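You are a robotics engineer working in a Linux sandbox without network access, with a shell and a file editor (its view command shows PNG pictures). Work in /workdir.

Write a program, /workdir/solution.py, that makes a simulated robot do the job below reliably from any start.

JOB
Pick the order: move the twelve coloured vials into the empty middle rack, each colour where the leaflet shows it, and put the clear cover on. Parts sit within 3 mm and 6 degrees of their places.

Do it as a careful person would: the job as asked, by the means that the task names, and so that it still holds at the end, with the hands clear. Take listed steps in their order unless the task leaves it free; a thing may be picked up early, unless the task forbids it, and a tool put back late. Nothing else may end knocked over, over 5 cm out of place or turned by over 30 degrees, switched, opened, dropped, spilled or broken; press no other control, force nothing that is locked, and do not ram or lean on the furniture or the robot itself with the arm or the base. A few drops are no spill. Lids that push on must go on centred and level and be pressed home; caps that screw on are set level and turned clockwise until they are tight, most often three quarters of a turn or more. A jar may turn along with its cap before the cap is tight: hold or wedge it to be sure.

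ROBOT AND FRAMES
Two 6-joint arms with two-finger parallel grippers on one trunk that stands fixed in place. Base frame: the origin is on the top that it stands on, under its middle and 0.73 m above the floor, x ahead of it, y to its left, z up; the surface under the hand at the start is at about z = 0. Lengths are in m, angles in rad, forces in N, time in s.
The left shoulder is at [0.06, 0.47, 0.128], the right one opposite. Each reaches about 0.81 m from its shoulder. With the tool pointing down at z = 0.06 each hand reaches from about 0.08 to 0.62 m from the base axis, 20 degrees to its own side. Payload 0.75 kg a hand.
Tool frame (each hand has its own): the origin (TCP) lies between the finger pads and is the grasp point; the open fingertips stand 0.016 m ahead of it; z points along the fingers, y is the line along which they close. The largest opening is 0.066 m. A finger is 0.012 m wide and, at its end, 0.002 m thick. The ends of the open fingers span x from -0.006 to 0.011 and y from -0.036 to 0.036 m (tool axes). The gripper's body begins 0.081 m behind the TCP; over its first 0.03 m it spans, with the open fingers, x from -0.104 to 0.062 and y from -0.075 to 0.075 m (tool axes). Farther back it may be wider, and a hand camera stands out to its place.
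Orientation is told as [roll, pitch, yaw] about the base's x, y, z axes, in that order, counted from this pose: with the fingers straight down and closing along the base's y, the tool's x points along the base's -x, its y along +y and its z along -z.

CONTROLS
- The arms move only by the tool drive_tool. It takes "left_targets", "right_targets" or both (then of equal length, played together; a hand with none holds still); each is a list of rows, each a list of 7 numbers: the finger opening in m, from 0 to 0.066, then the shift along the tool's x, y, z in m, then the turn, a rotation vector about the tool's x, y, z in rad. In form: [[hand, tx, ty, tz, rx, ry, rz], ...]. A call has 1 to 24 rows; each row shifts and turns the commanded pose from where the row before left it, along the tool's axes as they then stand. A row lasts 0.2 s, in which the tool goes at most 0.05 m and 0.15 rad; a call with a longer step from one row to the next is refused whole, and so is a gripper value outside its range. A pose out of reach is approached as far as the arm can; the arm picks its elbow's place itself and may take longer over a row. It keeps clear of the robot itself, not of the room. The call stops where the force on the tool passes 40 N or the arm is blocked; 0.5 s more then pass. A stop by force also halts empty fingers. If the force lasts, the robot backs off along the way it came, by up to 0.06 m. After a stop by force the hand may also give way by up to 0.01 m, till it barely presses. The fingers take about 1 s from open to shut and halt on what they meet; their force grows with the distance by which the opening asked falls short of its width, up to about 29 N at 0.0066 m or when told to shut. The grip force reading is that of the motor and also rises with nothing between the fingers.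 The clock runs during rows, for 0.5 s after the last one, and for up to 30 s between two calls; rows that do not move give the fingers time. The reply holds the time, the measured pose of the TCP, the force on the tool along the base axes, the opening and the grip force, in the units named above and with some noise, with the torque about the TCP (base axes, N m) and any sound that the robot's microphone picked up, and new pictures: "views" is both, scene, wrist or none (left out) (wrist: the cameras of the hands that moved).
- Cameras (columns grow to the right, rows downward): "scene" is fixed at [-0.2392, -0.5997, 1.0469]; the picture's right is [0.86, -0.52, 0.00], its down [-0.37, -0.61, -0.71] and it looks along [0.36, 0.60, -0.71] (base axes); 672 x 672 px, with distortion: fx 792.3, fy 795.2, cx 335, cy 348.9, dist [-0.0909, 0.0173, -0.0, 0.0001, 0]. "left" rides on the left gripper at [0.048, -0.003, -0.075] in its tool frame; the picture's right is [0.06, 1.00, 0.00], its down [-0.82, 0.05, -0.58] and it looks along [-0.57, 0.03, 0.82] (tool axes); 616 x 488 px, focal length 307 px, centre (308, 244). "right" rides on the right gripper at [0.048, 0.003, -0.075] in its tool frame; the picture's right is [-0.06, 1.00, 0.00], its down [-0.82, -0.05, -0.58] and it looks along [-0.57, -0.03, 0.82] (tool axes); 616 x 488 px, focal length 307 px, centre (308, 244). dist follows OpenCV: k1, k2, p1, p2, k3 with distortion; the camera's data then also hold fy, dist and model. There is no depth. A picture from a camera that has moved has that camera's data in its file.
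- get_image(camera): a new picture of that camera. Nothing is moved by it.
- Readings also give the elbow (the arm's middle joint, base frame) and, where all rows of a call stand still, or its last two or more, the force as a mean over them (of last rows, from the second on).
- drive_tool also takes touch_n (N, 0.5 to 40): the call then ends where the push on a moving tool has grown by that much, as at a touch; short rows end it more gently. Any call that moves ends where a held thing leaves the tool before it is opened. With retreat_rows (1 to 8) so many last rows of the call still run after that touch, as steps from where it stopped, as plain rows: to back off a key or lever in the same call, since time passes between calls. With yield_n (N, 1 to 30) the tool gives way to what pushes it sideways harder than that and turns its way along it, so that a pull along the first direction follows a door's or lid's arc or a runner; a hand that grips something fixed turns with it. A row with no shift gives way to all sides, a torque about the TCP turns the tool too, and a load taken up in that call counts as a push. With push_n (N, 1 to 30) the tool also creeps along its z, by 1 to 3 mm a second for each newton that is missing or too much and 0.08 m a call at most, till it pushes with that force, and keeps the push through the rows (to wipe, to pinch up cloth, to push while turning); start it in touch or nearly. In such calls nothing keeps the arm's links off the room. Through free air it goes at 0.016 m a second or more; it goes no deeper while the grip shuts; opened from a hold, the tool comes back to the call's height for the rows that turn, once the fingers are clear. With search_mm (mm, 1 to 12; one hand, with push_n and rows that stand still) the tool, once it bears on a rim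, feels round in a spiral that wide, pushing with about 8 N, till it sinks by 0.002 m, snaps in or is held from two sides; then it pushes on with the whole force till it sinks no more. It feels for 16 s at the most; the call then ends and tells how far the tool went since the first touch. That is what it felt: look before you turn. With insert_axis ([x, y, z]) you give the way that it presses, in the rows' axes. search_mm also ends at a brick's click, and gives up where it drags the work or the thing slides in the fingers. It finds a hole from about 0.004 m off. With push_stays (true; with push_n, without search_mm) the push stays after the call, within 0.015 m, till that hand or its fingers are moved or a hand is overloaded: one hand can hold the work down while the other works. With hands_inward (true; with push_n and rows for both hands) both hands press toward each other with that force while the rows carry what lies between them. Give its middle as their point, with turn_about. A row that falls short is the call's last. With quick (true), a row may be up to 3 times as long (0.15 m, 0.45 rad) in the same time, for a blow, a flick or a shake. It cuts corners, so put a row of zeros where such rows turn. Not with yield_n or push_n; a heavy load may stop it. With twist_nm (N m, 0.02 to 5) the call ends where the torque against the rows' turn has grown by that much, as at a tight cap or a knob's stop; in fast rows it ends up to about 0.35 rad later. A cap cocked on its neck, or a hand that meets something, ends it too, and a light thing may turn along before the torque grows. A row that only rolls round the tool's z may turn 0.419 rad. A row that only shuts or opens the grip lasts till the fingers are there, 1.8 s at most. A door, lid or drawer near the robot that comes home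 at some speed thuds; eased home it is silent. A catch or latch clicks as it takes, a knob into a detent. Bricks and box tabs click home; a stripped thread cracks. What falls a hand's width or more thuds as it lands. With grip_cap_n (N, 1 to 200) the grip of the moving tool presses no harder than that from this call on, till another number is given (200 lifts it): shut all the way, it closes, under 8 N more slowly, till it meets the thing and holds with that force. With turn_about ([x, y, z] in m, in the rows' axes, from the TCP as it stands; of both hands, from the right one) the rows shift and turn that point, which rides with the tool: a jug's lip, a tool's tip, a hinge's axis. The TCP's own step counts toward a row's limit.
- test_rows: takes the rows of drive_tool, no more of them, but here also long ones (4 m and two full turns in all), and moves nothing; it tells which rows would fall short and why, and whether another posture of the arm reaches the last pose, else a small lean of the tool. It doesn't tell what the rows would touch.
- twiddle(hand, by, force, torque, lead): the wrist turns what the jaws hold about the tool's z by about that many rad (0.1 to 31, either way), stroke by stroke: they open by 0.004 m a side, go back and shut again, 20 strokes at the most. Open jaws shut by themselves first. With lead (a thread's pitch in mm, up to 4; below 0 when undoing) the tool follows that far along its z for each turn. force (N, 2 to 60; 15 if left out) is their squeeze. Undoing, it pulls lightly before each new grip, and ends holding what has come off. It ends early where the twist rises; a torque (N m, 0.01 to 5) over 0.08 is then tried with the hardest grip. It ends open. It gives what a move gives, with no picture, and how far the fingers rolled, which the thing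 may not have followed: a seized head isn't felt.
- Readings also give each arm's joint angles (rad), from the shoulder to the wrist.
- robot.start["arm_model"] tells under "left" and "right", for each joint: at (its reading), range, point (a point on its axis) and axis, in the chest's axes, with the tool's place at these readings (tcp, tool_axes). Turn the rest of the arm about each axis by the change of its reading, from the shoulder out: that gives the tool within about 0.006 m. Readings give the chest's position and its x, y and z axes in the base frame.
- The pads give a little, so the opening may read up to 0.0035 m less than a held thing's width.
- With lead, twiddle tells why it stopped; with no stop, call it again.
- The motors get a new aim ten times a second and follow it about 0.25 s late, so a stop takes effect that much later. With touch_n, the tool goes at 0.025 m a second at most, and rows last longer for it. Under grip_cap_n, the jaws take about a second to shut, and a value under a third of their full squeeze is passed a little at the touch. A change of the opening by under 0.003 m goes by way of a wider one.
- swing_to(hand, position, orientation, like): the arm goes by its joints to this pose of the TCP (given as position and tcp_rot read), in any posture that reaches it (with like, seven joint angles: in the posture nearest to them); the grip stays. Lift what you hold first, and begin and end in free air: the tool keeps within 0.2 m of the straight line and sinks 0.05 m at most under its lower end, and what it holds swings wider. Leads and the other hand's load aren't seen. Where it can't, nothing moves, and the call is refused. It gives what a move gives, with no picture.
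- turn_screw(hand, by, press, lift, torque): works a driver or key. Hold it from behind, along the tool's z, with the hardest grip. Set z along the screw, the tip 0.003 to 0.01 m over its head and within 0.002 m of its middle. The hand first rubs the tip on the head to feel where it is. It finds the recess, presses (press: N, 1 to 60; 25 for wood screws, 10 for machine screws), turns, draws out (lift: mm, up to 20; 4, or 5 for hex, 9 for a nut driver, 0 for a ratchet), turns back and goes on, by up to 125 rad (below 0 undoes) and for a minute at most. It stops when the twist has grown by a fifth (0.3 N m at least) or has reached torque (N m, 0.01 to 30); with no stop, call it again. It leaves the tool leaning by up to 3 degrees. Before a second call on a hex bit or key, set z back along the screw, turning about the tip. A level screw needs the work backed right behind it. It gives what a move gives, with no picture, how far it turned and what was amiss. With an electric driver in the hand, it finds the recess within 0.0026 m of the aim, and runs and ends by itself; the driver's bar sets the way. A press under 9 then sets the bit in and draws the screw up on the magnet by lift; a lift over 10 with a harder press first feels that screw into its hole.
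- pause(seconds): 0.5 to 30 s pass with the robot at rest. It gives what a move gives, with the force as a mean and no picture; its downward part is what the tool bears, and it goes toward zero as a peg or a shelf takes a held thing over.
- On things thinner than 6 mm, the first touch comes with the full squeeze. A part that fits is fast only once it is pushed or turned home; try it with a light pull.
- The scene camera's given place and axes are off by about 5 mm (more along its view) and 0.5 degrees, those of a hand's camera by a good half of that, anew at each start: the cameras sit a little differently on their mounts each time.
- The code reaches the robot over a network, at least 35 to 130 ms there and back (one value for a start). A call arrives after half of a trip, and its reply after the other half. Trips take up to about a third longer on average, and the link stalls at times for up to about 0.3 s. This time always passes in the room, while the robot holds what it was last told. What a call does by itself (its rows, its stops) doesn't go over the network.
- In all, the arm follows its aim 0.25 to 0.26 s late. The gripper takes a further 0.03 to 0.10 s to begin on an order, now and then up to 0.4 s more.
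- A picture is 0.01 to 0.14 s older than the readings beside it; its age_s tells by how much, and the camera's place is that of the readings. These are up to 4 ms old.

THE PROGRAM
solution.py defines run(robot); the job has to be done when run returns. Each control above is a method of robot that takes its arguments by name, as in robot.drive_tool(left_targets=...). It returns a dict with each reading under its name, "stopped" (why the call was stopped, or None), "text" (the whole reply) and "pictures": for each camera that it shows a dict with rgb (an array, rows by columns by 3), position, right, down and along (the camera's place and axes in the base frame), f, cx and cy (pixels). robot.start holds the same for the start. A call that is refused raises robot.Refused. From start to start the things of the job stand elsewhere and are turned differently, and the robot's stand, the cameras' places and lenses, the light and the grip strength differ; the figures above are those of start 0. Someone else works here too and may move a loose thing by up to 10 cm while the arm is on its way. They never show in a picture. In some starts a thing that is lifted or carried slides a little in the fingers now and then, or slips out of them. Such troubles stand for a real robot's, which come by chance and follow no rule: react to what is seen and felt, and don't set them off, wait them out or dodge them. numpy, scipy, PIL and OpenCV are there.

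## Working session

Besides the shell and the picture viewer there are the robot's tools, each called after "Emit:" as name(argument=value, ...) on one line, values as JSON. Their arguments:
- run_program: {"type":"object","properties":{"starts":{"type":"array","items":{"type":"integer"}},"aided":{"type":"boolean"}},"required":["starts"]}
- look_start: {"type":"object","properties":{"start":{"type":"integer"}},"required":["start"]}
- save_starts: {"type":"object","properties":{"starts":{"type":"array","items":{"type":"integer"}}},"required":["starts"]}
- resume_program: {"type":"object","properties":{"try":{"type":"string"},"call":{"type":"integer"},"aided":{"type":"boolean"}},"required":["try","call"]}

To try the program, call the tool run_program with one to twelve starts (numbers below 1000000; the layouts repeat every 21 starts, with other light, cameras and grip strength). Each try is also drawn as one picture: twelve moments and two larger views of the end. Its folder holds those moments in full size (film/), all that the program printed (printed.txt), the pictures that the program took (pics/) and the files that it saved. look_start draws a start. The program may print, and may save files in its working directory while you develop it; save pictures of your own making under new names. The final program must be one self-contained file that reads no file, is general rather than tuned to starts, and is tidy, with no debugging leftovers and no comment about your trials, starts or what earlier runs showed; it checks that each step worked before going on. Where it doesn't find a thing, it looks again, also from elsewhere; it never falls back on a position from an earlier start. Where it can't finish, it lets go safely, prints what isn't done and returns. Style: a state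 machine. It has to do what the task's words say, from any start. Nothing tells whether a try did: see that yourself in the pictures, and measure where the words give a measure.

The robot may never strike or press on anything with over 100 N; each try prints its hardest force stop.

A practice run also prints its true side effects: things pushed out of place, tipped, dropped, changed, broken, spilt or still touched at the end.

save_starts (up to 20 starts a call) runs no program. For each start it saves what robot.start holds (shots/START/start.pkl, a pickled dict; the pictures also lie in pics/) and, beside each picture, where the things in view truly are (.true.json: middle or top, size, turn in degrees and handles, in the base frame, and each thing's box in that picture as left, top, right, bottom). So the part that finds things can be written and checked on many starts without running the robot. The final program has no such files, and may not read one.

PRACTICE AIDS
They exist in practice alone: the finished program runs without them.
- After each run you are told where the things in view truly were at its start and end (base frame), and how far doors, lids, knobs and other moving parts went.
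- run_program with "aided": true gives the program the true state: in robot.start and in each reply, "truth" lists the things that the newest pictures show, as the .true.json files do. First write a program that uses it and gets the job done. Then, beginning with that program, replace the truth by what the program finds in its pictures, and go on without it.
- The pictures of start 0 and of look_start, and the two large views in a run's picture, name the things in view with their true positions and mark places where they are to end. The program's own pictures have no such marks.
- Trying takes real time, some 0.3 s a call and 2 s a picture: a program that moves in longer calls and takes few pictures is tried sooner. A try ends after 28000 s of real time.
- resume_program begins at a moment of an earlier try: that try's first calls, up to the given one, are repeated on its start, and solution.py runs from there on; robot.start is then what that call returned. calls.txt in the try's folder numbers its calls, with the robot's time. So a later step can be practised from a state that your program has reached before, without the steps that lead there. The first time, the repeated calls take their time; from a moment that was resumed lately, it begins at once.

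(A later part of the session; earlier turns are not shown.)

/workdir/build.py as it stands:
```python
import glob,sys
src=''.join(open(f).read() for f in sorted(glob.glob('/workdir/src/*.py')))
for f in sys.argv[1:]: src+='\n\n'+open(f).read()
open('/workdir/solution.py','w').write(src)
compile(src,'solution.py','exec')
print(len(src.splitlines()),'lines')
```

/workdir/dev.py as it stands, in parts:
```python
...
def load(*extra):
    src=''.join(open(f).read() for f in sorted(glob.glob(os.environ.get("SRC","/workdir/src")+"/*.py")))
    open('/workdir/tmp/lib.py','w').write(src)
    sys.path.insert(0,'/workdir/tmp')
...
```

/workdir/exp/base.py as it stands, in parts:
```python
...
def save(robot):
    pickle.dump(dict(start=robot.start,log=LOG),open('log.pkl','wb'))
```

View /workdir/runs/022_start305/film.png

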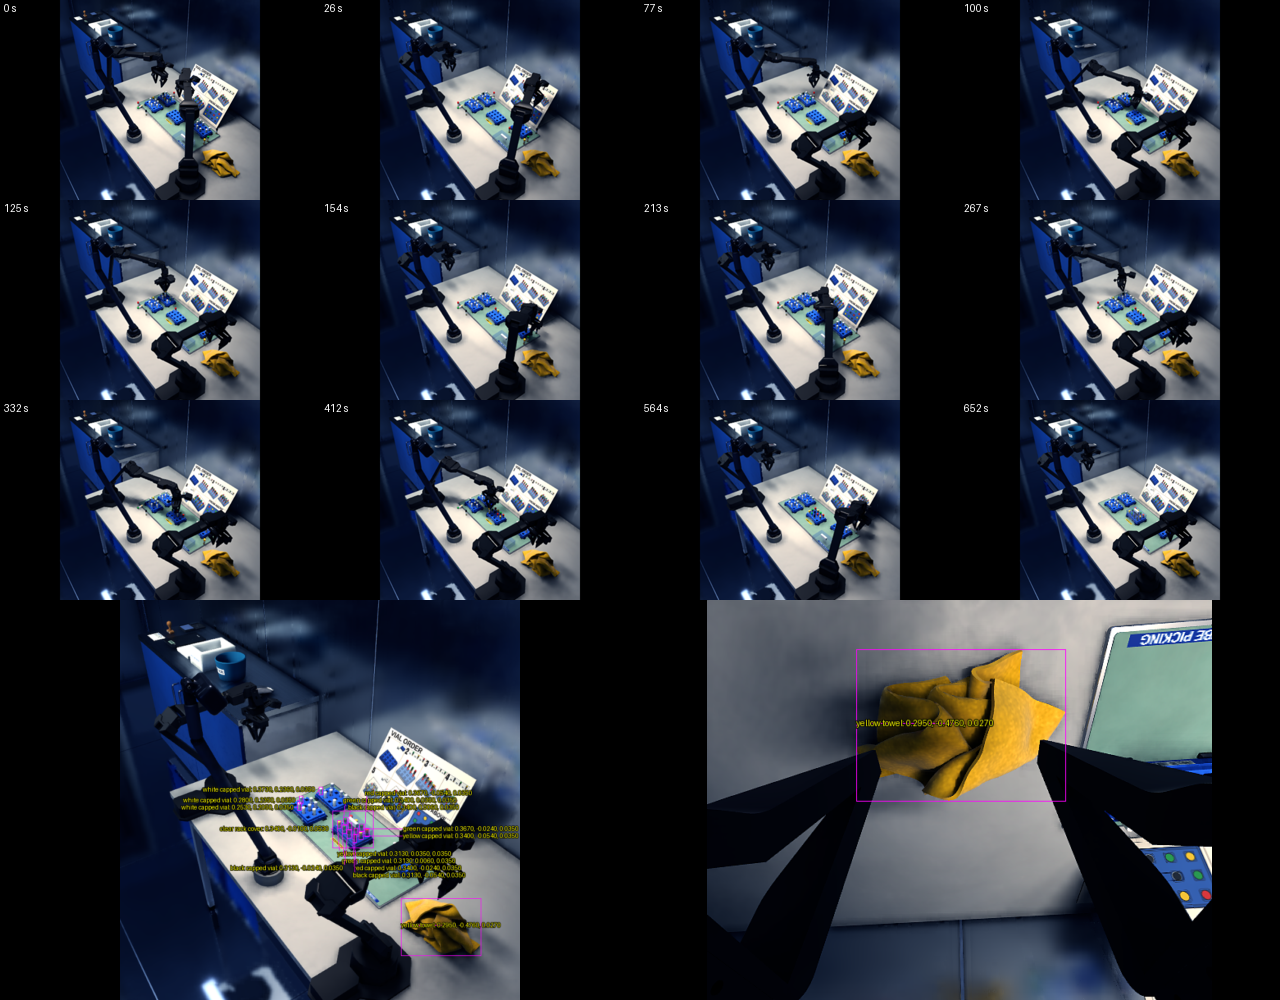

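```bash
cd /workdir; python3 - <<'E'
import pickle,numpy as np
D=pickle.load(open('runs/022_start305/log.pkl','rb')); seen={}
for l in D['log'][-4:]:
    for t in l['truth']:
        p=np.round((np.array(t['centre'])-D['board'])*1000)
        if abs(p[0])<45 and abs(p[1])<65: seen[(t['name'][:6],*p.tolist())]=t['tilt']
print(sorted(seen.items(),key=lambda k:(-round(k[0][1]/27),-k[0][2])))
E
python3 build.py; grep -n -E "open\(|pickle|truth|debug" solution.py
```

```text
[(('red ca', 27.0, 46.0, 35.0), 0), (('yellow', 27.0, 16.0, 35.0), 0), (('green ', 27.0, -14.0, 35.0), 0), (('red ca', 27.0, -44.0, 35.0), 0), (('green ', 0.0, 45.0, 35.0), 0), (('black ', 0.0, 16.0, 35.0), 0), (('twelve', 0.0, 1.0, 21.0), 0), (('clear ', 0.0, 0.0, 53.0), 0), (('pickin', 0.0, 0.0, 7.0), 0), (('red ca', 0.0, -14.0, 35.0), 0), (('yellow', 0.0, -44.0, 35.0), 0), (('yellow', -27.0, 45.0, 35.0), 0), (('green ', -27.0, 16.0, 35.0), 0), (('black ', -27.0, -14.0, 35.0), 0), (('black ', -27.0, -44.0, 35.0), 0)]
1978 lines
```

Emit:
run_program(starts=[310,311,312,313,315,323])

```text
start 310: the program ran to its end; ended at 644 s after 487 calls; force stops 0; side effects: none; picture: runs/023_start310/film.png
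truly, at the start (base frame, m): red capped vial middle [0.464, 0.161, 0.032], turned 42.0 degrees; black capped vial middle [0.4, 0.235, 0.035], turned -76.0 degrees; green capped vial middle [0.494, 0.224, 0.024], turned -22.0 degrees; yellow capped vial middle [0.373, 0.175, 0.035], turned -68.0 degrees; yellow capped vial middle [0.307, 0.235, 0.035], turned -139.0 degrees; green capped vial middle [0.231, 0.315, 0.024], turned -174.0 degrees; red capped vial middle [0.18, 0.251, 0.006], turned -84.0 degrees; black capped vial middle [0.192, 0.157, 0.024], turned 37.0 degrees; black capped vial middle [0.441, -0.132, 0.032], turned 15.0 degrees; red capped vial middle [0.4, -0.195, 0.035], turned -63.0 degrees; green capped vial middle [0.359, -0.298, 0.032], turned -85.0 degrees; yellow capped vial middle [0.351, -0.122, 0.032], turned -40.0 degrees; clear rack cover middle [0.256, -0.261, 0.038], turned -111.0 degrees; white capped vial middle [0.373, 0.205, 0.035], turned -121.0 degrees; white capped vial middle [0.373, 0.235, 0.035], turned -152.0 degrees; white capped vial middle [0.4, 0.205, 0.035], turned -58.0 degrees
truly, at the end (base frame, m): red capped vial middle [0.368, 0.035, 0.035], turned -19.0 degrees; black capped vial middle [0.34, 0.005, 0.035], turned -78.0 degrees; green capped vial middle [0.341, 0.035, 0.035], turned 22.0 degrees; yellow capped vial middle [0.313, 0.035, 0.035], turned 22.0 degrees; yellow capped vial middle [0.367, 0.005, 0.035], turned -97.0 degrees; green capped vial middle [0.313, 0.005, 0.035], turned -124.0 degrees; red capped vial middle [0.367, -0.055, 0.035], turned 62.0 degrees; black capped vial middle [0.313, -0.025, 0.035], turned 67.0 degrees; black capped vial middle [0.313, -0.055, 0.035], turned -33.0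 degrees; red capped vial middle [0.34, -0.025, 0.035], turned -62.0 degrees; green capped vial middle [0.367, -0.025, 0.035], turned -27.0 degrees; yellow capped vial middle [0.34, -0.055, 0.035], turned -100.0 degrees; clear rack cover middle [0.34, -0.009, 0.053], turned -90.0 degrees; yellow towel middle [0.295, -0.475, 0.027], its own corners [[0.219, -0.405, 0.007], [0.303, -0.498, 0.003], [0.358, -0.594, 0.003], [0.24, -0.436, 0.027]], 21% lying open; white capped vial middle [0.28, 0.235, 0.035], turned -101.0 degrees; white capped vial middle [0.372, 0.235, 0.035], turned -152.0 degrees
The order is picked and covered.

start 311: the program ran to its end; ended at 618 s after 473 calls; force stops 0; side effects: none; picture: runs/023_start311/film.png
truly, at the start (base frame, m): red capped vial middle [0.468, 0.271, 0.032], turned 24.0 degrees; green capped vial middle [0.387, 0.19, 0.032], turned 66.0 degrees; yellow capped vial middle [0.373, 0.275, 0.035], turned -68.0 degrees; yellow capped vial middle [0.307, 0.335, 0.035], turned -139.0 degrees; green capped vial middle [0.244, 0.391, 0.032], turned -97.0 degrees; red capped vial middle [0.223, 0.295, 0.032], turned -3.0 degrees; black capped vial middle [0.196, 0.254, 0.024], turned 30.0 degrees; black capped vial middle [0.493, -0.04, 0.024], turned 4.0 degrees; red capped vial middle [0.443, -0.208, 0.032], turned 6.0 degrees; green capped vial middle [0.365, -0.244, 0.006], turned -173.0 degrees; yellow capped vial middle [0.41, -0.187, 0.032], turned -138.0 degrees; clear rack cover middle [0.26, -0.11, 0.038], turned 57.0 degrees; white capped vial middle [0.373, -0.095, 0.035], turned -132.0 degrees; white capped vial middle [0.4, -0.065, 0.035], turned -94.0 degrees; twelve well dispatch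 rack middle [0.34, 0.09, 0.021], turned -90.0 degrees; white capped vial middle [0.373, -0.125, 0.035], turned -36.0 degrees
truly, at the end (base frame, m): red capped vial middle [0.367, 0.135, 0.035], turned 12.0 degrees; black capped vial middle [0.34, 0.105, 0.035], turned -15.0 degrees; green capped vial middle [0.34, 0.135, 0.035], turned 109.0 degrees; yellow capped vial middle [0.367, 0.105, 0.035], turned -54.0 degrees; yellow capped vial middle [0.313, 0.135, 0.035], turned -100.0 degrees; green capped vial middle [0.313, 0.104, 0.035], turned -66.0 degrees; red capped vial middle [0.34, 0.074, 0.035], turned -10.0 degrees; black capped vial middle [0.313, 0.074, 0.035], turned -45.0 degrees; black capped vial middle [0.313, 0.045, 0.035], turned 8.0 degrees; red capped vial middle [0.367, 0.044, 0.035], turned 93.0 degrees; green capped vial middle [0.367, 0.075, 0.035], turned 57.0 degrees; yellow capped vial middle [0.34, 0.044, 0.035], turned 174.0 degrees; clear rack cover middle [0.341, 0.091, 0.053], turned 90.0 degrees; yellow towel middle [0.295, -0.375, 0.026], its own corners [[0.219, -0.306, 0.007], [0.303, -0.398, 0.003], [0.358, -0.494, 0.003], [0.24, -0.336, 0.028]], 21% lying open; white capped vial middle [0.281, 0.335, 0.035], turned -101.0 degrees; white capped vial middle [0.254, 0.305, 0.035], turned -134.0 degrees
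The order is picked and covered.

start 312: the program ran to its end; ended at 599 s after 471 calls; force stops 0; side effects: none; picture: runs/023_start312/film.png
truly, at the start (base frame, m): red capped vial middle [0.405, 0.172, 0.032], turned -89.0 degrees; black capped vial middle [0.35, 0.285, 0.035], turned -76.0 degrees; green capped vial middle [0.343, 0.165, 0.032], turned -37.0 degrees; yellow capped vial middle [0.323, 0.225, 0.035], turned -68.0 degrees; yellow capped vial middle [0.257, 0.285, 0.035], turned -139.0 degrees; green capped vial middle [0.131, 0.239, 0.006], turned 90.0 degrees; red capped vial middle [0.175, 0.315, 0.032], turned -54.0 degrees; black capped vial middle [0.166, 0.18, 0.032], turned 99.0 degrees; black capped vial middle [0.415, -0.132, 0.032], turned 78.0 degrees; red capped vial middle [0.272, -0.068, 0.032], turned 139.0 degrees; green capped vial middle [0.275, -0.117, 0.032], turned 99.0 degrees; yellow capped vial middle [0.334, -0.244, 0.032], turned -114.0 degrees; clear rack cover middle [0.198, -0.213, 0.038], turned -153.0 degrees; twelve well dispatch rack middle [0.29, 0.04, 0.021], turned -90.0 degrees; white capped vial middle [0.35, -0.115, 0.035], turned -94.0 degrees; picking board middle [0.29, 0.04, 0.007], turned -90.0 degrees
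truly, at the end (base frame, m): black capped vial middle [0.289, 0.054, 0.035], turned -77.0 degrees; green capped vial middle [0.262, 0.055, 0.035], turned 9.0 degrees; yellow capped vial middle [0.317, 0.054, 0.035], turned -54.0 degrees; yellow capped vial middle [0.263, 0.084, 0.035], turned -98.0 degrees; green capped vial middle [0.29, 0.085, 0.035], turned 6.0 degrees; red capped vial middle [0.29, 0.024, 0.035], turned -126.0 degrees; black capped vial middle [0.263, 0.025, 0.035], turned 171.0 degrees; black capped vial middle [0.262, -0.006, 0.035], turned 56.0 degrees; green capped vial middle [0.317, 0.024, 0.035], turned 110.0 degrees; yellow capped vial middle [0.29, -0.006, 0.035], turned -160.0 degrees; clear rack cover middle [0.29, 0.039, 0.053], turned -90.0 degrees; yellow towel middle [0.245, -0.426, 0.027], its own corners [[0.169, -0.356, 0.007], [0.253, -0.448, 0.003], [0.308, -0.544, 0.003], [0.19, -0.386, 0.027]], 21% lying open; white capped vial middle [0.323, 0.285, 0.035], turned -152.0 degrees; white capped vial middle [0.377, 0.285, 0.035], turned -123.0 degrees; twelve well store rack middle [0.23, 0.24, 0.021], turned -90.0 degrees; twelve well store rack middle [0.35, 0.24, 0.021], turned -90.0 degrees
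The order is picked and covered.

start 313: the program ran to its end; ended at 664 s after 514 calls; force stops 0; side effects: none; picture: runs/023_start313/film.png
truly, at the start (base frame, m): red capped vial middle [0.456, 0.366, 0.032], turned 98.0 degrees; black capped vial middle [0.4, 0.335, 0.035], turned -76.0 degrees; green capped vial middle [0.4, 0.245, 0.035], turned -134.0 degrees; yellow capped vial middle [0.373, 0.275, 0.035], turned -68.0 degrees; yellow capped vial middle [0.307, 0.335, 0.035], turned -139.0 degrees; green capped vial middle [0.28, 0.305, 0.035], turned -71.0 degrees; red capped vial middle [0.215, 0.383, 0.032], turned 122.0 degrees; black capped vial middle [0.253, 0.245, 0.035], turned -88.0 degrees; black capped vial middle [0.499, 0.045, 0.006], turned -83.0 degrees; red capped vial middle [0.34, 0.003, 0.032], turned -173.0 degrees; green capped vial middle [0.362, -0.025, 0.032], turned 98.0 degrees; yellow capped vial middle [0.487, -0.116, 0.024], turned -61.0 degrees; clear rack cover middle [0.251, -0.152, 0.038], turned 33.0 degrees; yellow towel middle [0.295, -0.376, 0.027], its own corners [[0.219, -0.306, 0.007], [0.303, -0.398, 0.003], [0.358, -0.494, 0.003], [0.24, -0.336, 0.027]], 21% lying open; white capped vial middle [0.28, 0.335, 0.035], turned -101.0 degrees; white capped vial middle [0.307, 0.305, 0.035], turned -99.0 degrees
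truly, at the end (base frame, m): red capped vial middle [0.367, 0.136, 0.035], turned 35.0 degrees; black capped vial middle [0.339, 0.106, 0.035], turned -14.0 degrees; green capped vial middle [0.339, 0.136, 0.035], turned -133.0 degrees; yellow capped vial middle [0.367, 0.106, 0.035], turned -68.0 degrees; yellow capped vial middle [0.313, 0.136, 0.035], turned -99.0 degrees; green capped vial middle [0.313, 0.106, 0.035], turned -83.0 degrees; red capped vial middle [0.34, 0.076, 0.035], turned 149.0 degrees; black capped vial middle [0.312, 0.076, 0.035], turned -102.0 degrees; black capped vial middle [0.313, 0.046, 0.035], turned -101.0 degrees; red capped vial middle [0.366, 0.046, 0.035], turned 158.0 degrees; green capped vial middle [0.366, 0.076, 0.035], turned 68.0 degrees; yellow capped vial middle [0.339, 0.046, 0.035], turned -84.0 degrees; clear rack cover middle [0.34, 0.092, 0.053], turned 90.0 degrees; yellow towel middle [0.295, -0.376, 0.027], its own corners [[0.219, -0.306, 0.007], [0.303, -0.398, 0.003], [0.358, -0.494, 0.003], [0.24, -0.336, 0.027]], 21% lying open; white capped vial middle [0.279, 0.335, 0.035], turned -101.0 degrees; white capped vial middle [0.253, 0.304, 0.035], turned -134.0 degrees
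The order is picked and covered.

start 315: the program ran to its end; ended at 745 s after 551 calls; force stops 0; side effects: none; picture: runs/023_start315/film.png
truly, at the start (base frame, m): red capped vial middle [0.433, 0.291, 0.024], turned -55.0 degrees; black capped vial middle [0.35, 0.335, 0.035], turned -76.0 degrees; green capped vial middle [0.449, 0.23, 0.006], turned 87.0 degrees; yellow capped vial middle [0.323, 0.275, 0.035], turned -68.0 degrees; yellow capped vial middle [0.257, 0.335, 0.035], turned -139.0 degrees; green capped vial middle [0.131, 0.345, 0.006], turned -92.0 degrees; red capped vial middle [0.18, 0.414, 0.024], turned 42.0 degrees; black capped vial middle [0.203, 0.245, 0.035], turned -88.0 degrees; black capped vial middle [0.375, -0.032, 0.032], turned -75.0 degrees; red capped vial middle [0.363, -0.187, 0.032], turned 175.0 degrees; green capped vial middle [0.309, 0.0, 0.032], turned 124.0 degrees; yellow capped vial middle [0.386, 0.019, 0.032], turned 111.0 degrees; clear rack cover middle [0.2, -0.083, 0.038], turned -29.0 degrees; yellow towel middle [0.245, -0.376, 0.027], its own corners [[0.169, -0.306, 0.007], [0.253, -0.398, 0.003], [0.308, -0.494, 0.003], [0.19, -0.336, 0.027]], 21% lying open; white capped vial middle [0.323, 0.335, 0.035], turned -152.0 degrees; white capped vial middle [0.23, 0.335, 0.035], turned -101.0 degrees
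truly, at the end (base frame, m): red capped vial middle [0.317, 0.135, 0.035], turned -72.0 degrees; black capped vial middle [0.29, 0.106, 0.035], turned -32.0 degrees; green capped vial middle [0.262, 0.105, 0.035], turned 4.0 degrees; yellow capped vial middle [0.316, 0.105, 0.035], turned -53.0 degrees; yellow capped vial middle [0.29, 0.045, 0.035], turned -97.0 degrees; green capped vial middle [0.289, 0.135, 0.035], turned 63.0 degrees; red capped vial middle [0.29, 0.075, 0.035], turned -48.0 degrees; black capped vial middle [0.263, 0.075, 0.035], turned -119.0 degrees; black capped vial middle [0.263, 0.045, 0.035], turned -104.0 degrees; red capped vial middle [0.317, 0.045, 0.035], turned 158.0 degrees; green capped vial middle [0.317, 0.075, 0.035], turned 96.0 degrees; yellow capped vial middle [0.263, 0.135, 0.035], turned 169.0 degrees; clear rack cover middle [0.289, 0.09, 0.053], turned -90.0 degrees; yellow towel middle [0.245, -0.376, 0.027], its own corners [[0.169, -0.306, 0.007], [0.253, -0.398, 0.003], [0.308, -0.494, 0.003], [0.19, -0.336, 0.027]], 21% lying open; white capped vial middle [0.23, 0.336, 0.035], turned -101.0 degrees; white capped vial middle [0.323, 0.335, 0.035], turned -152.0 degrees
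The order is picked and covered.

start 323: the program ran to its end; ended at 685 s after 525 calls; force stops 0; side effects: none; picture: runs/023_start323/film.png
truly, at the start (base frame, m): red capped vial middle [0.377, 0.255, 0.035], turned -118.0 degrees; black capped vial middle [0.35, 0.285, 0.035], turned -76.0 degrees; green capped vial middle [0.35, 0.195, 0.035], turned -134.0 degrees; yellow capped vial middle [0.323, 0.225, 0.035], turned -68.0 degrees; yellow capped vial middle [0.257, 0.285, 0.035], turned -139.0 degrees; green capped vial middle [0.181, 0.317, 0.032], turned 80.0 degrees; red capped vial middle [0.203, 0.285, 0.035], turned -105.0 degrees; black capped vial middle [0.168, 0.197, 0.032], turned 21.0 degrees; black capped vial middle [0.437, -0.079, 0.024], turned 86.0 degrees; red capped vial middle [0.285, -0.239, 0.032], turned -178.0 degrees; green capped vial middle [0.317, -0.294, 0.006], turned -12.0 degrees; yellow capped vial middle [0.284, -0.083, 0.032], turned 9.0 degrees; clear rack cover middle [0.183, -0.126, 0.038], turned 142.0 degrees; white capped vial middle [0.377, 0.285, 0.035], turned -123.0 degrees; white capped vial middle [0.35, 0.255, 0.035], turned -58.0 degrees; white capped vial middle [0.35, -0.115, 0.035], turned -94.0 degrees
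truly, at the end (base frame, m): red capped vial middle [0.317, 0.086, 0.035], turned -139.0 degrees; black capped vial middle [0.29, 0.056, 0.035], turned -15.0 degrees; green capped vial middle [0.29, 0.086, 0.035], turned -133.0 degrees; yellow capped vial middle [0.317, 0.056, 0.035], turned -53.0 degrees; yellow capped vial middle [0.263, 0.086, 0.035], turned -100.0 degrees; green capped vial middle [0.262, 0.056, 0.035], turned -11.0 degrees; red capped vial middle [0.29, 0.026, 0.035], turned -30.0 degrees; black capped vial middle [0.263, 0.026, 0.035], turned -55.0 degrees; black capped vial middle [0.263, -0.005, 0.035], turned 39.0 degrees; red capped vial middle [0.317, -0.005, 0.035], turned -132.0 degrees; green capped vial middle [0.317, 0.025, 0.035], turned -125.0 degrees; yellow capped vial middle [0.29, -0.005, 0.035], turned -56.0 degrees; clear rack cover middle [0.291, 0.042, 0.053], turned 90.0 degrees; yellow towel middle [0.245, -0.426, 0.027], its own corners [[0.169, -0.355, 0.007], [0.253, -0.448, 0.003], [0.308, -0.544, 0.003], [0.19, -0.386, 0.027]], 21% lying open; white capped vial middle [0.23, 0.285, 0.035], turned -101.0 degrees; white capped vial middle [0.324, 0.286, 0.035], turned -152.0 degrees
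The order is picked and covered.
```

```bash
cd /workdir && ls && ls runs/023_start312 && ls runs/023_start312/pics | tail -20 && md5sum solution.py && wc -l solution.py && tail -30 runs/023_start312/printed.txt
```

```text
build.py
dev.py
exp
pics
runs
shots
solution.py
src
start0
tmp
tools.py
calls.txt
film
film.png
pics
printed.txt
solution.py
477_right.json
477_right.png
478_right.json
478_right.png
486_right.json
486_right.png
487_right.json
487_right.png
488_right.json
488_right.png
511_right.json
511_right.png
513_right.json
513_right.png
514_right.json
514_right.png
515_right.json
515_right.png
516_right.json
516_right.png
39c88bedd9a0ee22448253fba2a323ee  solution.py
1978 solution.py
The order is picked and covered.
```

View /workdir/runs/023_start312/film.png

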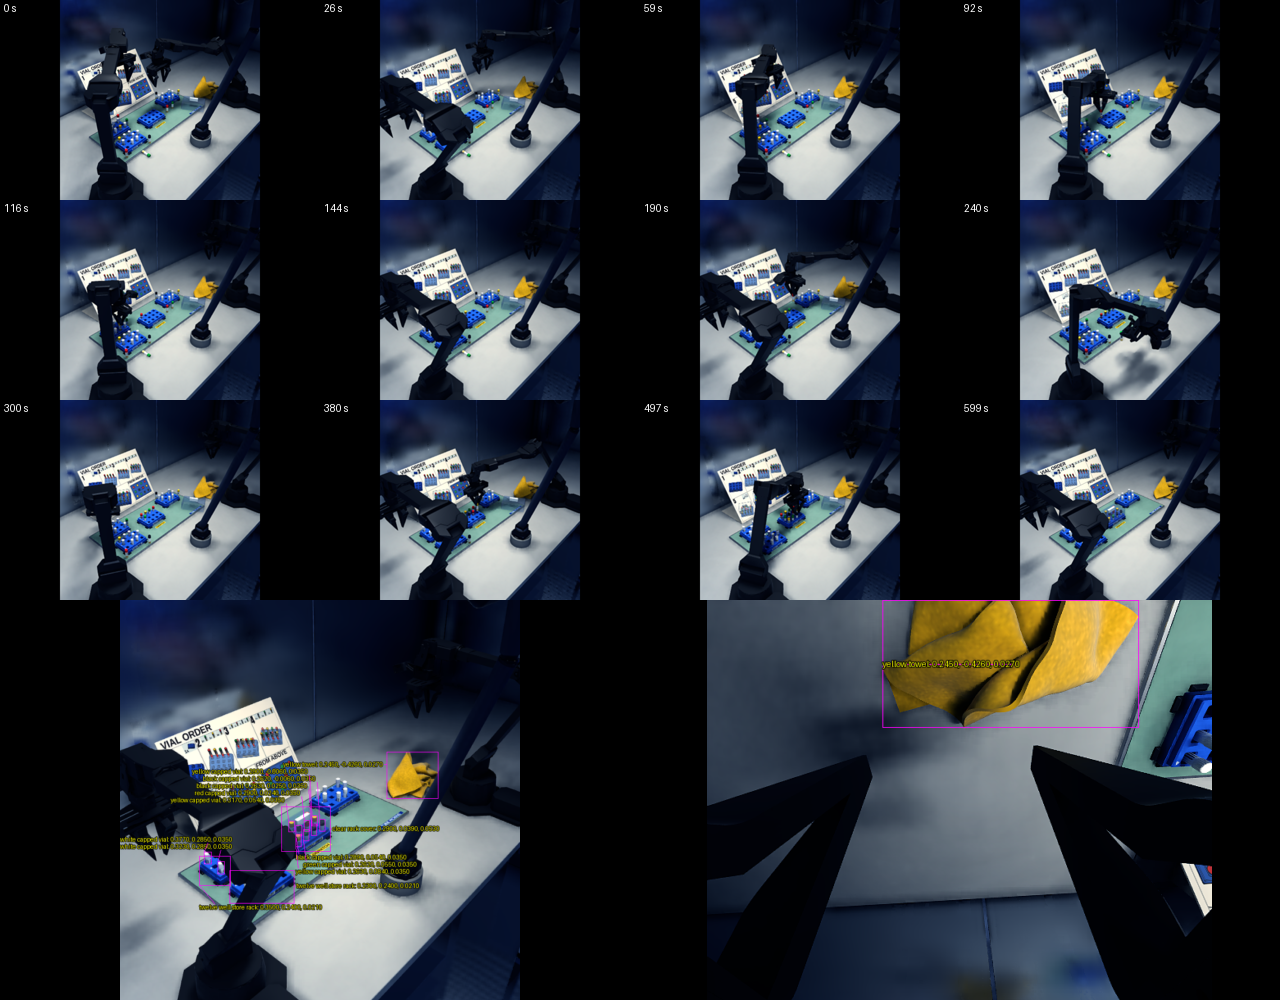

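```bash
cd /workdir && ls runs/023_start312/pics | grep png | tail -40 | tr '\n' ' '; cmp solution.py runs/023_start312/solution.py && echo same; tail -60 runs/023_start312/calls.txt | cut -c1-160
```

```text
312_right.png 313_right.png 321_right.png 322_right.png 323_right.png 342_right.png 344_left.png 359_left.png 360_left.png 361_left.png 379_left.png 380_left.png 388_left.png 390_left.png 391_left.png 410_left.png 411_left.png 419_left.png 420_left.png 421_left.png 440_left.png 442_right.png 443_right.png 451_right.png 452_right.png 453_right.png 473_right.png 474_right.png 475_right.png 476_right.png 477_right.png 478_right.png 486_right.png 487_right.png 488_right.png 511_right.png 513_right.png 514_right.png 515_right.png 516_right.png same
412 522.8 s drive_tool
413 523.5 s drive_tool
414 524.2 s drive_tool
415 525.0 s drive_tool
416 525.8 s drive_tool
417 526.5 s drive_tool
418 527.3 s drive_tool
419 528.0 s drive_tool
420 528.8 s drive_tool
421 529.6 s drive_tool
422 530.6 s drive_tool
423 531.3 s drive_tool
424 532.2 s drive_tool
425 533.0 s drive_tool
426 533.7 s drive_tool
427 534.5 s drive_tool
428 535.3 s drive_tool
429 536.6 s drive_tool
430 538.7 s drive_tool
431 541.1 s drive_tool
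432 542.7 s drive_tool
433 544.2 s drive_tool
434 549.9 s drive_tool
435 551.0 s drive_tool
436 551.7 s drive_tool
437 552.7 s drive_tool
438 553.5 s drive_tool
439 554.2 s drive_tool
440 555.6 s drive_tool
441 557.5 s drive_tool
442 562.4 s drive_tool
443 564.0 s drive_tool
444 565.0 s drive_tool
445 565.7 s drive_tool
446 566.5 s drive_tool
447 567.2 s drive_tool
448 568.0 s drive_tool
449 568.7 s drive_tool
450 569.5 s drive_tool
451 570.3 s drive_tool
452 571.1 s drive_tool
453 571.8 s drive_tool
454 572.6 s drive_tool
455 573.3 s drive_tool
456 574.5 s drive_tool
457 575.3 s drive_tool
458 576.1 s drive_tool
459 576.9 s drive_tool
460 577.6 s drive_tool
461 578.4 s drive_tool
462 579.2 s drive_tool
463 579.9 s drive_tool
464 580.7 s drive_tool
465 582.2 s drive_tool
466 587.6 s drive_tool
467 588.4 s drive_tool
468 590.7 s drive_tool
469 592.3 s drive_tool
470 594.1 s drive_tool
471 599.1 s drive_tool
```

```bash
cd /workdir && python3 -c "
from PIL import Image
ims=[Image.open(f'runs/023_start312/pics/{n}_right.png') for n in (474,476,515,516)]
W,H=ims[0].size
o=Image.new('RGB',(2*W,2*H))
for i,m in enumerate(ims): o.paste(m,((i%2)*W,(i//2)*H))
o.save('tmp/c312.png')
"
```

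```text
(no output)
```

View /workdir/tmp/c312.png

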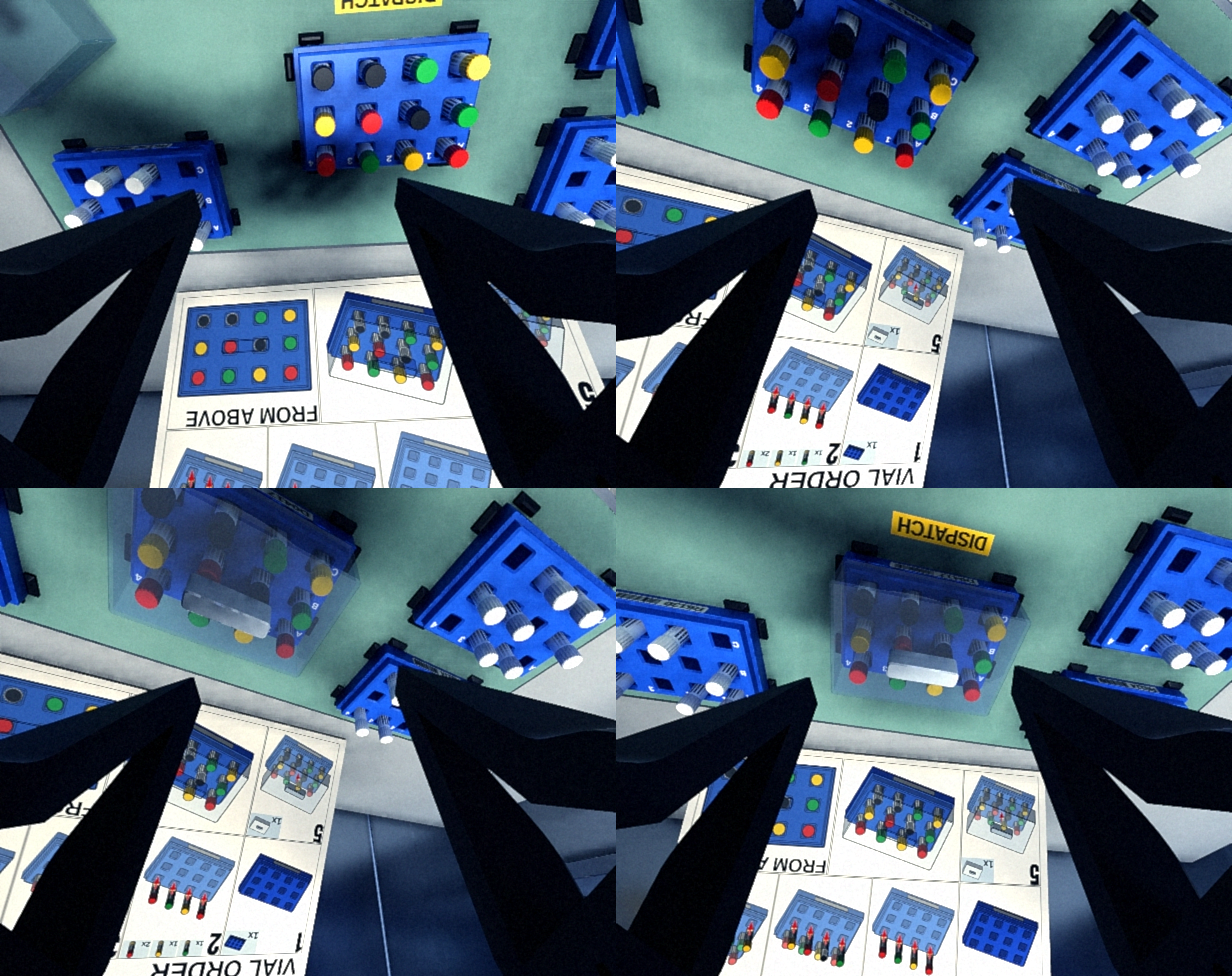

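Emit:
run_program(starts=[317,318,319,320,321,322])

```text
start 317: the program ran to its end; ended at 692 s after 522 calls; force stops 0; side effects: none; picture: runs/024_start317/film.png
truly, at the start (base frame, m): red capped vial middle [0.427, 0.105, 0.035], turned -118.0 degrees; black capped vial middle [0.4, 0.135, 0.035], turned -76.0 degrees; green capped vial middle [0.4, 0.045, 0.035], turned -134.0 degrees; yellow capped vial middle [0.373, 0.075, 0.035], turned -68.0 degrees; yellow capped vial middle [0.307, 0.135, 0.035], turned -139.0 degrees; green capped vial middle [0.28, 0.105, 0.035], turned -71.0 degrees; red capped vial middle [0.213, 0.189, 0.032], turned 86.0 degrees; black capped vial middle [0.253, 0.045, 0.035], turned -88.0 degrees; black capped vial middle [0.486, -0.215, 0.024], turned -148.0 degrees; red capped vial middle [0.288, -0.398, 0.032], turned 159.0 degrees; green capped vial middle [0.383, -0.444, 0.006], turned 4.0 degrees; yellow capped vial middle [0.327, -0.318, 0.032], turned -83.0 degrees; clear rack cover middle [0.245, -0.295, 0.038], turned 100.0 degrees; white capped vial middle [0.373, 0.045, 0.035], turned -81.0 degrees; white capped vial middle [0.307, 0.075, 0.035], turned -66.0 degrees; white capped vial middle [0.373, 0.105, 0.035], turned -121.0 degrees
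truly, at the end (base frame, m): red capped vial middle [0.367, -0.064, 0.035], turned -56.0 degrees; black capped vial middle [0.34, -0.094, 0.035], turned -106.0 degrees; green capped vial middle [0.313, -0.094, 0.035], turned 167.0 degrees; yellow capped vial middle [0.312, -0.064, 0.035], turned -8.0 degrees; yellow capped vial middle [0.367, -0.094, 0.035], turned -99.0 degrees; green capped vial middle [0.339, -0.064, 0.035], turned -103.0 degrees; red capped vial middle [0.339, -0.125, 0.035], turned -4.0 degrees; black capped vial middle [0.313, -0.125, 0.035], turned -102.0 degrees; black capped vial middle [0.312, -0.155, 0.035], turned -57.0 degrees; red capped vial middle [0.367, -0.155, 0.035], turned -124.0 degrees; green capped vial middle [0.367, -0.125, 0.035], turned -62.0 degrees; yellow capped vial middle [0.339, -0.155, 0.035], turned -113.0 degrees; clear rack cover middle [0.338, -0.109, 0.053], turned 90.0 degrees; white capped vial middle [0.373, -0.325, 0.035], turned -36.0 degrees; white capped vial middle [0.4, -0.355, 0.035], turned -145.0 degrees; white capped vial middle [0.373, -0.295, 0.035], turned -132.0 degrees
The order is picked and covered.

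start 318: the program ran to its end; ended at 603 s after 482 calls; force stops 0; side effects: none; picture: runs/024_start318/film.png
truly, at the start (base frame, m): red capped vial middle [0.435, 0.027, 0.032], turned -152.0 degrees; black capped vial middle [0.4, 0.185, 0.035], turned -76.0 degrees; green capped vial middle [0.4, 0.095, 0.035], turned -134.0 degrees; yellow capped vial middle [0.373, 0.125, 0.035], turned -68.0 degrees; yellow capped vial middle [0.307, 0.185, 0.035], turned -139.0 degrees; green capped vial middle [0.28, 0.155, 0.035], turned -71.0 degrees; red capped vial middle [0.224, 0.243, 0.032], turned -39.0 degrees; black capped vial middle [0.253, 0.095, 0.035], turned -88.0 degrees; black capped vial middle [0.485, -0.236, 0.024], turned -56.0 degrees; red capped vial middle [0.315, -0.163, 0.032], turned 158.0 degrees; green capped vial middle [0.338, -0.201, 0.032], turned -111.0 degrees; yellow capped vial middle [0.453, -0.349, 0.032], turned 148.0 degrees; clear rack cover middle [0.25, -0.302, 0.038], turned -179.0 degrees; white capped vial middle [0.307, 0.125, 0.035], turned -66.0 degrees; white capped vial middle [0.307, 0.155, 0.035], turned -99.0 degrees; white capped vial middle [0.28, 0.125, 0.035], turned -25.0 degrees
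truly, at the end (base frame, m): red capped vial middle [0.368, -0.014, 0.035], turned -151.0 degrees; black capped vial middle [0.314, -0.075, 0.035], turned -106.0 degrees; green capped vial middle [0.341, -0.014, 0.035], turned -147.0 degrees; yellow capped vial middle [0.368, -0.044, 0.035], turned -69.0 degrees; yellow capped vial middle [0.314, -0.014, 0.035], turned -6.0 degrees; green capped vial middle [0.314, -0.044, 0.035], turned -73.0 degrees; red capped vial middle [0.34, -0.074, 0.035], turned -41.0 degrees; black capped vial middle [0.341, -0.044, 0.035], turned -88.0 degrees; black capped vial middle [0.313, -0.105, 0.035], turned -80.0 degrees; red capped vial middle [0.368, -0.105, 0.035], turned -155.0 degrees; green capped vial middle [0.368, -0.075, 0.035], turned -68.0 degrees; yellow capped vial middle [0.34, -0.105, 0.035], turned 131.0 degrees; clear rack cover middle [0.342, -0.059, 0.053], turned -90.0 degrees; yellow towel middle [0.295, -0.525, 0.027], its own corners [[0.219, -0.455, 0.007], [0.303, -0.548, 0.003], [0.358, -0.644, 0.003], [0.24, -0.486, 0.027]], 21% lying open; white capped vial middle [0.4, -0.305, 0.035], turned -145.0 degrees; white capped vial middle [0.373, -0.275, 0.035], turned -36.0 degrees
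The order is picked and covered.

start 319: the program ran to its end; ended at 751 s after 555 calls; force stops 0; side effects: none; picture: runs/024_start319/film.png
truly, at the start (base frame, m): red capped vial middle [0.41, 0.25, 0.032], turned -3.0 degrees; black capped vial middle [0.35, 0.285, 0.035], turned -76.0 degrees; green capped vial middle [0.402, 0.165, 0.032], turned -85.0 degrees; yellow capped vial middle [0.323, 0.225, 0.035], turned -68.0 degrees; yellow capped vial middle [0.257, 0.285, 0.035], turned -139.0 degrees; green capped vial middle [0.131, 0.262, 0.006], turned -89.0 degrees; red capped vial middle [0.19, 0.374, 0.006], turned -4.0 degrees; black capped vial middle [0.203, 0.195, 0.035], turned -88.0 degrees; black capped vial middle [0.446, -0.145, 0.02], turned -162.0 degrees; red capped vial middle [0.275, -0.25, 0.032], turned -56.0 degrees; green capped vial middle [0.318, -0.072, 0.032], turned 137.0 degrees; yellow capped vial middle [0.419, -0.215, 0.032], turned -161.0 degrees; clear rack cover middle [0.213, -0.121, 0.038], turned 161.0 degrees; white capped vial middle [0.35, -0.115, 0.035], turned -94.0 degrees; white capped vial middle [0.377, -0.115, 0.035], turned -35.0 degrees; white capped vial middle [0.377, -0.145, 0.035], turned -51.0 degrees
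truly, at the end (base frame, m): red capped vial middle [0.29, 0.025, 0.035], turned -5.0 degrees; black capped vial middle [0.264, 0.025, 0.035], turned 11.0 degrees; green capped vial middle [0.263, 0.055, 0.035], turned -173.0 degrees; yellow capped vial middle [0.263, 0.085, 0.035], turned 22.0 degrees; yellow capped vial middle [0.318, 0.055, 0.035], turned 174.0 degrees; green capped vial middle [0.29, 0.086, 0.035], turned 33.0 degrees; red capped vial middle [0.317, 0.085, 0.035], turned -92.0 degrees; black capped vial middle [0.29, 0.055, 0.035], turned -101.0 degrees; black capped vial middle [0.263, -0.005, 0.035], turned -80.0 degrees; red capped vial middle [0.318, -0.005, 0.035], turned -12.0 degrees; green capped vial middle [0.318, 0.025, 0.035], turned 151.0 degrees; yellow capped vial middle [0.291, -0.005, 0.035], turned 169.0 degrees; clear rack cover middle [0.291, 0.041, 0.053], turned -90.0 degrees; yellow towel middle [0.245, -0.426, 0.027], its own corners [[0.169, -0.356, 0.007], [0.253, -0.448, 0.003], [0.308, -0.544, 0.003], [0.19, -0.386, 0.027]], 21% lying open; white capped vial middle [0.23, 0.284, 0.035], turned -101.0 degrees; white capped vial middle [0.323, 0.286, 0.035], turned -152.0 degrees
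The order is picked and covered.

start 320: the program ran to its end; ended at 612 s after 468 calls; force stops 0; side effects: none; picture: runs/024_start320/film.png
truly, at the start (base frame, m): red capped vial middle [0.49, 0.268, 0.024], turned 113.0 degrees; black capped vial middle [0.4, 0.285, 0.035], turned -76.0 degrees; green capped vial middle [0.486, 0.151, 0.024], turned -178.0 degrees; yellow capped vial middle [0.373, 0.225, 0.035], turned -68.0 degrees; yellow capped vial middle [0.307, 0.285, 0.035], turned -139.0 degrees; green capped vial middle [0.222, 0.293, 0.032], turned -154.0 degrees; red capped vial middle [0.251, 0.338, 0.032], turned -148.0 degrees; black capped vial middle [0.211, 0.218, 0.032], turned 148.0 degrees; black capped vial middle [0.46, -0.216, 0.032], turned 11.0 degrees; red capped vial middle [0.371, -0.256, 0.032], turned -131.0 degrees; green capped vial middle [0.341, -0.133, 0.032], turned 57.0 degrees; yellow capped vial middle [0.323, -0.244, 0.032], turned -119.0 degrees; clear rack cover middle [0.203, -0.156, 0.037], turned 72.0 degrees; white capped vial middle [0.4, 0.255, 0.035], turned -58.0 degrees; white capped vial middle [0.373, 0.255, 0.035], turned -122.0 degrees; white capped vial middle [0.373, 0.285, 0.035], turned -152.0 degrees
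truly, at the end (base frame, m): red capped vial middle [0.368, 0.086, 0.035], turned 114.0 degrees; black capped vial middle [0.34, 0.056, 0.035], turned -12.0 degrees; green capped vial middle [0.341, 0.086, 0.035], turned -133.0 degrees; yellow capped vial middle [0.368, 0.056, 0.035], turned -68.0 degrees; yellow capped vial middle [0.313, 0.086, 0.035], turned -97.0 degrees; green capped vial middle [0.313, 0.056, 0.035], turned -107.0 degrees; red capped vial middle [0.34, 0.026, 0.035], turned -124.0 degrees; black capped vial middle [0.313, 0.026, 0.035], turned 165.0 degrees; black capped vial middle [0.314, -0.005, 0.035], turned 11.0 degrees; red capped vial middle [0.367, -0.005, 0.035], turned -87.0 degrees; green capped vial middle [0.368, 0.026, 0.035], turned 131.0 degrees; yellow capped vial middle [0.34, -0.004, 0.035], turned 11.0 degrees; clear rack cover middle [0.341, 0.041, 0.053], turned -90.0 degrees; yellow towel middle [0.295, -0.426, 0.027], its own corners [[0.219, -0.356, 0.007], [0.303, -0.448, 0.003], [0.358, -0.544, 0.003], [0.24, -0.386, 0.027]], 21% lying open; white capped vial middle [0.279, 0.285, 0.035], turned -101.0 degrees; white capped vial middle [0.253, 0.255, 0.035], turned -134.0 degrees
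The order is picked and covered.

start 321: the program ran to its end; ended at 633 s after 486 calls; force stops 0; side effects: none; picture: runs/024_start321/film.png
truly, at the start (base frame, m): red capped vial middle [0.459, 0.156, 0.032], turned -28.0 degrees; black capped vial middle [0.4, 0.235, 0.035], turned -76.0 degrees; green capped vial middle [0.4, 0.145, 0.035], turned -134.0 degrees; yellow capped vial middle [0.373, 0.175, 0.035], turned -68.0 degrees; yellow capped vial middle [0.307, 0.235, 0.035], turned -139.0 degrees; green capped vial middle [0.215, 0.191, 0.032], turned 118.0 degrees; red capped vial middle [0.249, 0.285, 0.032], turned -86.0 degrees; black capped vial middle [0.253, 0.145, 0.035], turned -88.0 degrees; black capped vial middle [0.51, -0.274, 0.024], turned 110.0 degrees; red capped vial middle [0.367, -0.131, 0.032], turned -143.0 degrees; green capped vial middle [0.373, -0.165, 0.035], turned -145.0 degrees; yellow capped vial middle [0.431, -0.043, 0.032], turned 164.0 degrees; clear rack cover middle [0.261, -0.184, 0.038], turned -6.0 degrees; white capped vial middle [0.373, 0.205, 0.035], turned -122.0 degrees; white capped vial middle [0.373, 0.235, 0.035], turned -152.0 degrees; white capped vial middle [0.4, 0.205, 0.035], turned -58.0 degrees
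truly, at the end (base frame, m): red capped vial middle [0.367, 0.034, 0.035], turned -91.0 degrees; black capped vial middle [0.34, 0.005, 0.035], turned -32.0 degrees; green capped vial middle [0.34, 0.035, 0.035], turned -133.0 degrees; yellow capped vial middle [0.313, 0.034, 0.035], turned 22.0 degrees; yellow capped vial middle [0.367, 0.005, 0.035], turned -96.0 degrees; green capped vial middle [0.313, 0.004, 0.035], turned -13.0 degrees; red capped vial middle [0.34, -0.026, 0.035], turned -83.0 degrees; black capped vial middle [0.313, -0.026, 0.035], turned -102.0 degrees; black capped vial middle [0.313, -0.056, 0.035], turned 78.0 degrees; red capped vial middle [0.367, -0.056, 0.035], turned -99.0 degrees; green capped vial middle [0.367, -0.026, 0.035], turned -40.0 degrees; yellow capped vial middle [0.34, -0.056, 0.035], turned 166.0 degrees; clear rack cover middle [0.341, -0.01, 0.053], turned 90.0 degrees; yellow towel middle [0.295, -0.476, 0.027], its own corners [[0.219, -0.406, 0.007], [0.303, -0.498, 0.003], [0.358, -0.594, 0.003], [0.24, -0.436, 0.027]], 21% lying open; white capped vial middle [0.28, 0.235, 0.035], turned -101.0 degrees; white capped vial middle [0.253, 0.205, 0.035], turned -134.0 degrees
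The order is picked and covered.

start 322: the program ran to its end; ended at 649 s after 491 calls; force stops 0; side effects: none; picture: runs/024_start322/film.png
truly, at the start (base frame, m): red capped vial middle [0.427, 0.155, 0.035], turned -118.0 degrees; black capped vial middle [0.4, 0.185, 0.035], turned -76.0 degrees; green capped vial middle [0.4, 0.095, 0.035], turned -134.0 degrees; yellow capped vial middle [0.373, 0.125, 0.035], turned -68.0 degrees; yellow capped vial middle [0.307, 0.185, 0.035], turned -139.0 degrees; green capped vial middle [0.221, 0.146, 0.032], turned 6.0 degrees; red capped vial middle [0.181, 0.174, 0.006], turned 90.0 degrees; black capped vial middle [0.171, 0.093, 0.024], turned 70.0 degrees; black capped vial middle [0.465, -0.171, 0.032], turned 50.0 degrees; red capped vial middle [0.294, -0.353, 0.032], turned 151.0 degrees; green capped vial middle [0.361, -0.18, 0.032], turned -136.0 degrees; yellow capped vial middle [0.342, -0.289, 0.032], turned -157.0 degrees; clear rack cover middle [0.257, -0.241, 0.038], turned -98.0 degrees; white capped vial middle [0.307, 0.125, 0.035], turned -66.0 degrees; white capped vial middle [0.373, 0.095, 0.035], turned -81.0 degrees; white capped vial middle [0.28, 0.095, 0.035], turned -64.0 degrees
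truly, at the end (base frame, m): red capped vial middle [0.366, -0.014, 0.035], turned -47.0 degrees; black capped vial middle [0.313, -0.074, 0.035], turned -108.0 degrees; green capped vial middle [0.339, -0.014, 0.035], turned -148.0 degrees; yellow capped vial middle [0.366, -0.044, 0.035], turned -39.0 degrees; yellow capped vial middle [0.312, -0.014, 0.035], turned -41.0 degrees; green capped vial middle [0.313, -0.045, 0.035], turned -35.0 degrees; red capped vial middle [0.367, -0.104, 0.035], turned 95.0 degrees; black capped vial middle [0.339, -0.044, 0.035], turned 36.0 degrees; black capped vial middle [0.313, -0.104, 0.035], turned 16.0 degrees; red capped vial middle [0.339, -0.074, 0.035], turned 124.0 degrees; green capped vial middle [0.366, -0.074, 0.035], turned -91.0 degrees; yellow capped vial middle [0.339, -0.105, 0.035], turned 170.0 degrees; clear rack cover middle [0.339, -0.059, 0.053], turned -90.0 degrees; yellow towel middle [0.295, -0.525, 0.027], its own corners [[0.219, -0.455, 0.007], [0.303, -0.548, 0.003], [0.358, -0.644, 0.003], [0.24, -0.486, 0.027]], 21% lying open; white capped vial middle [0.4, -0.305, 0.035], turned -145.0 degrees; white capped vial middle [0.373, -0.275, 0.035], turned -36.0 degrees
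The order is picked and covered.
```

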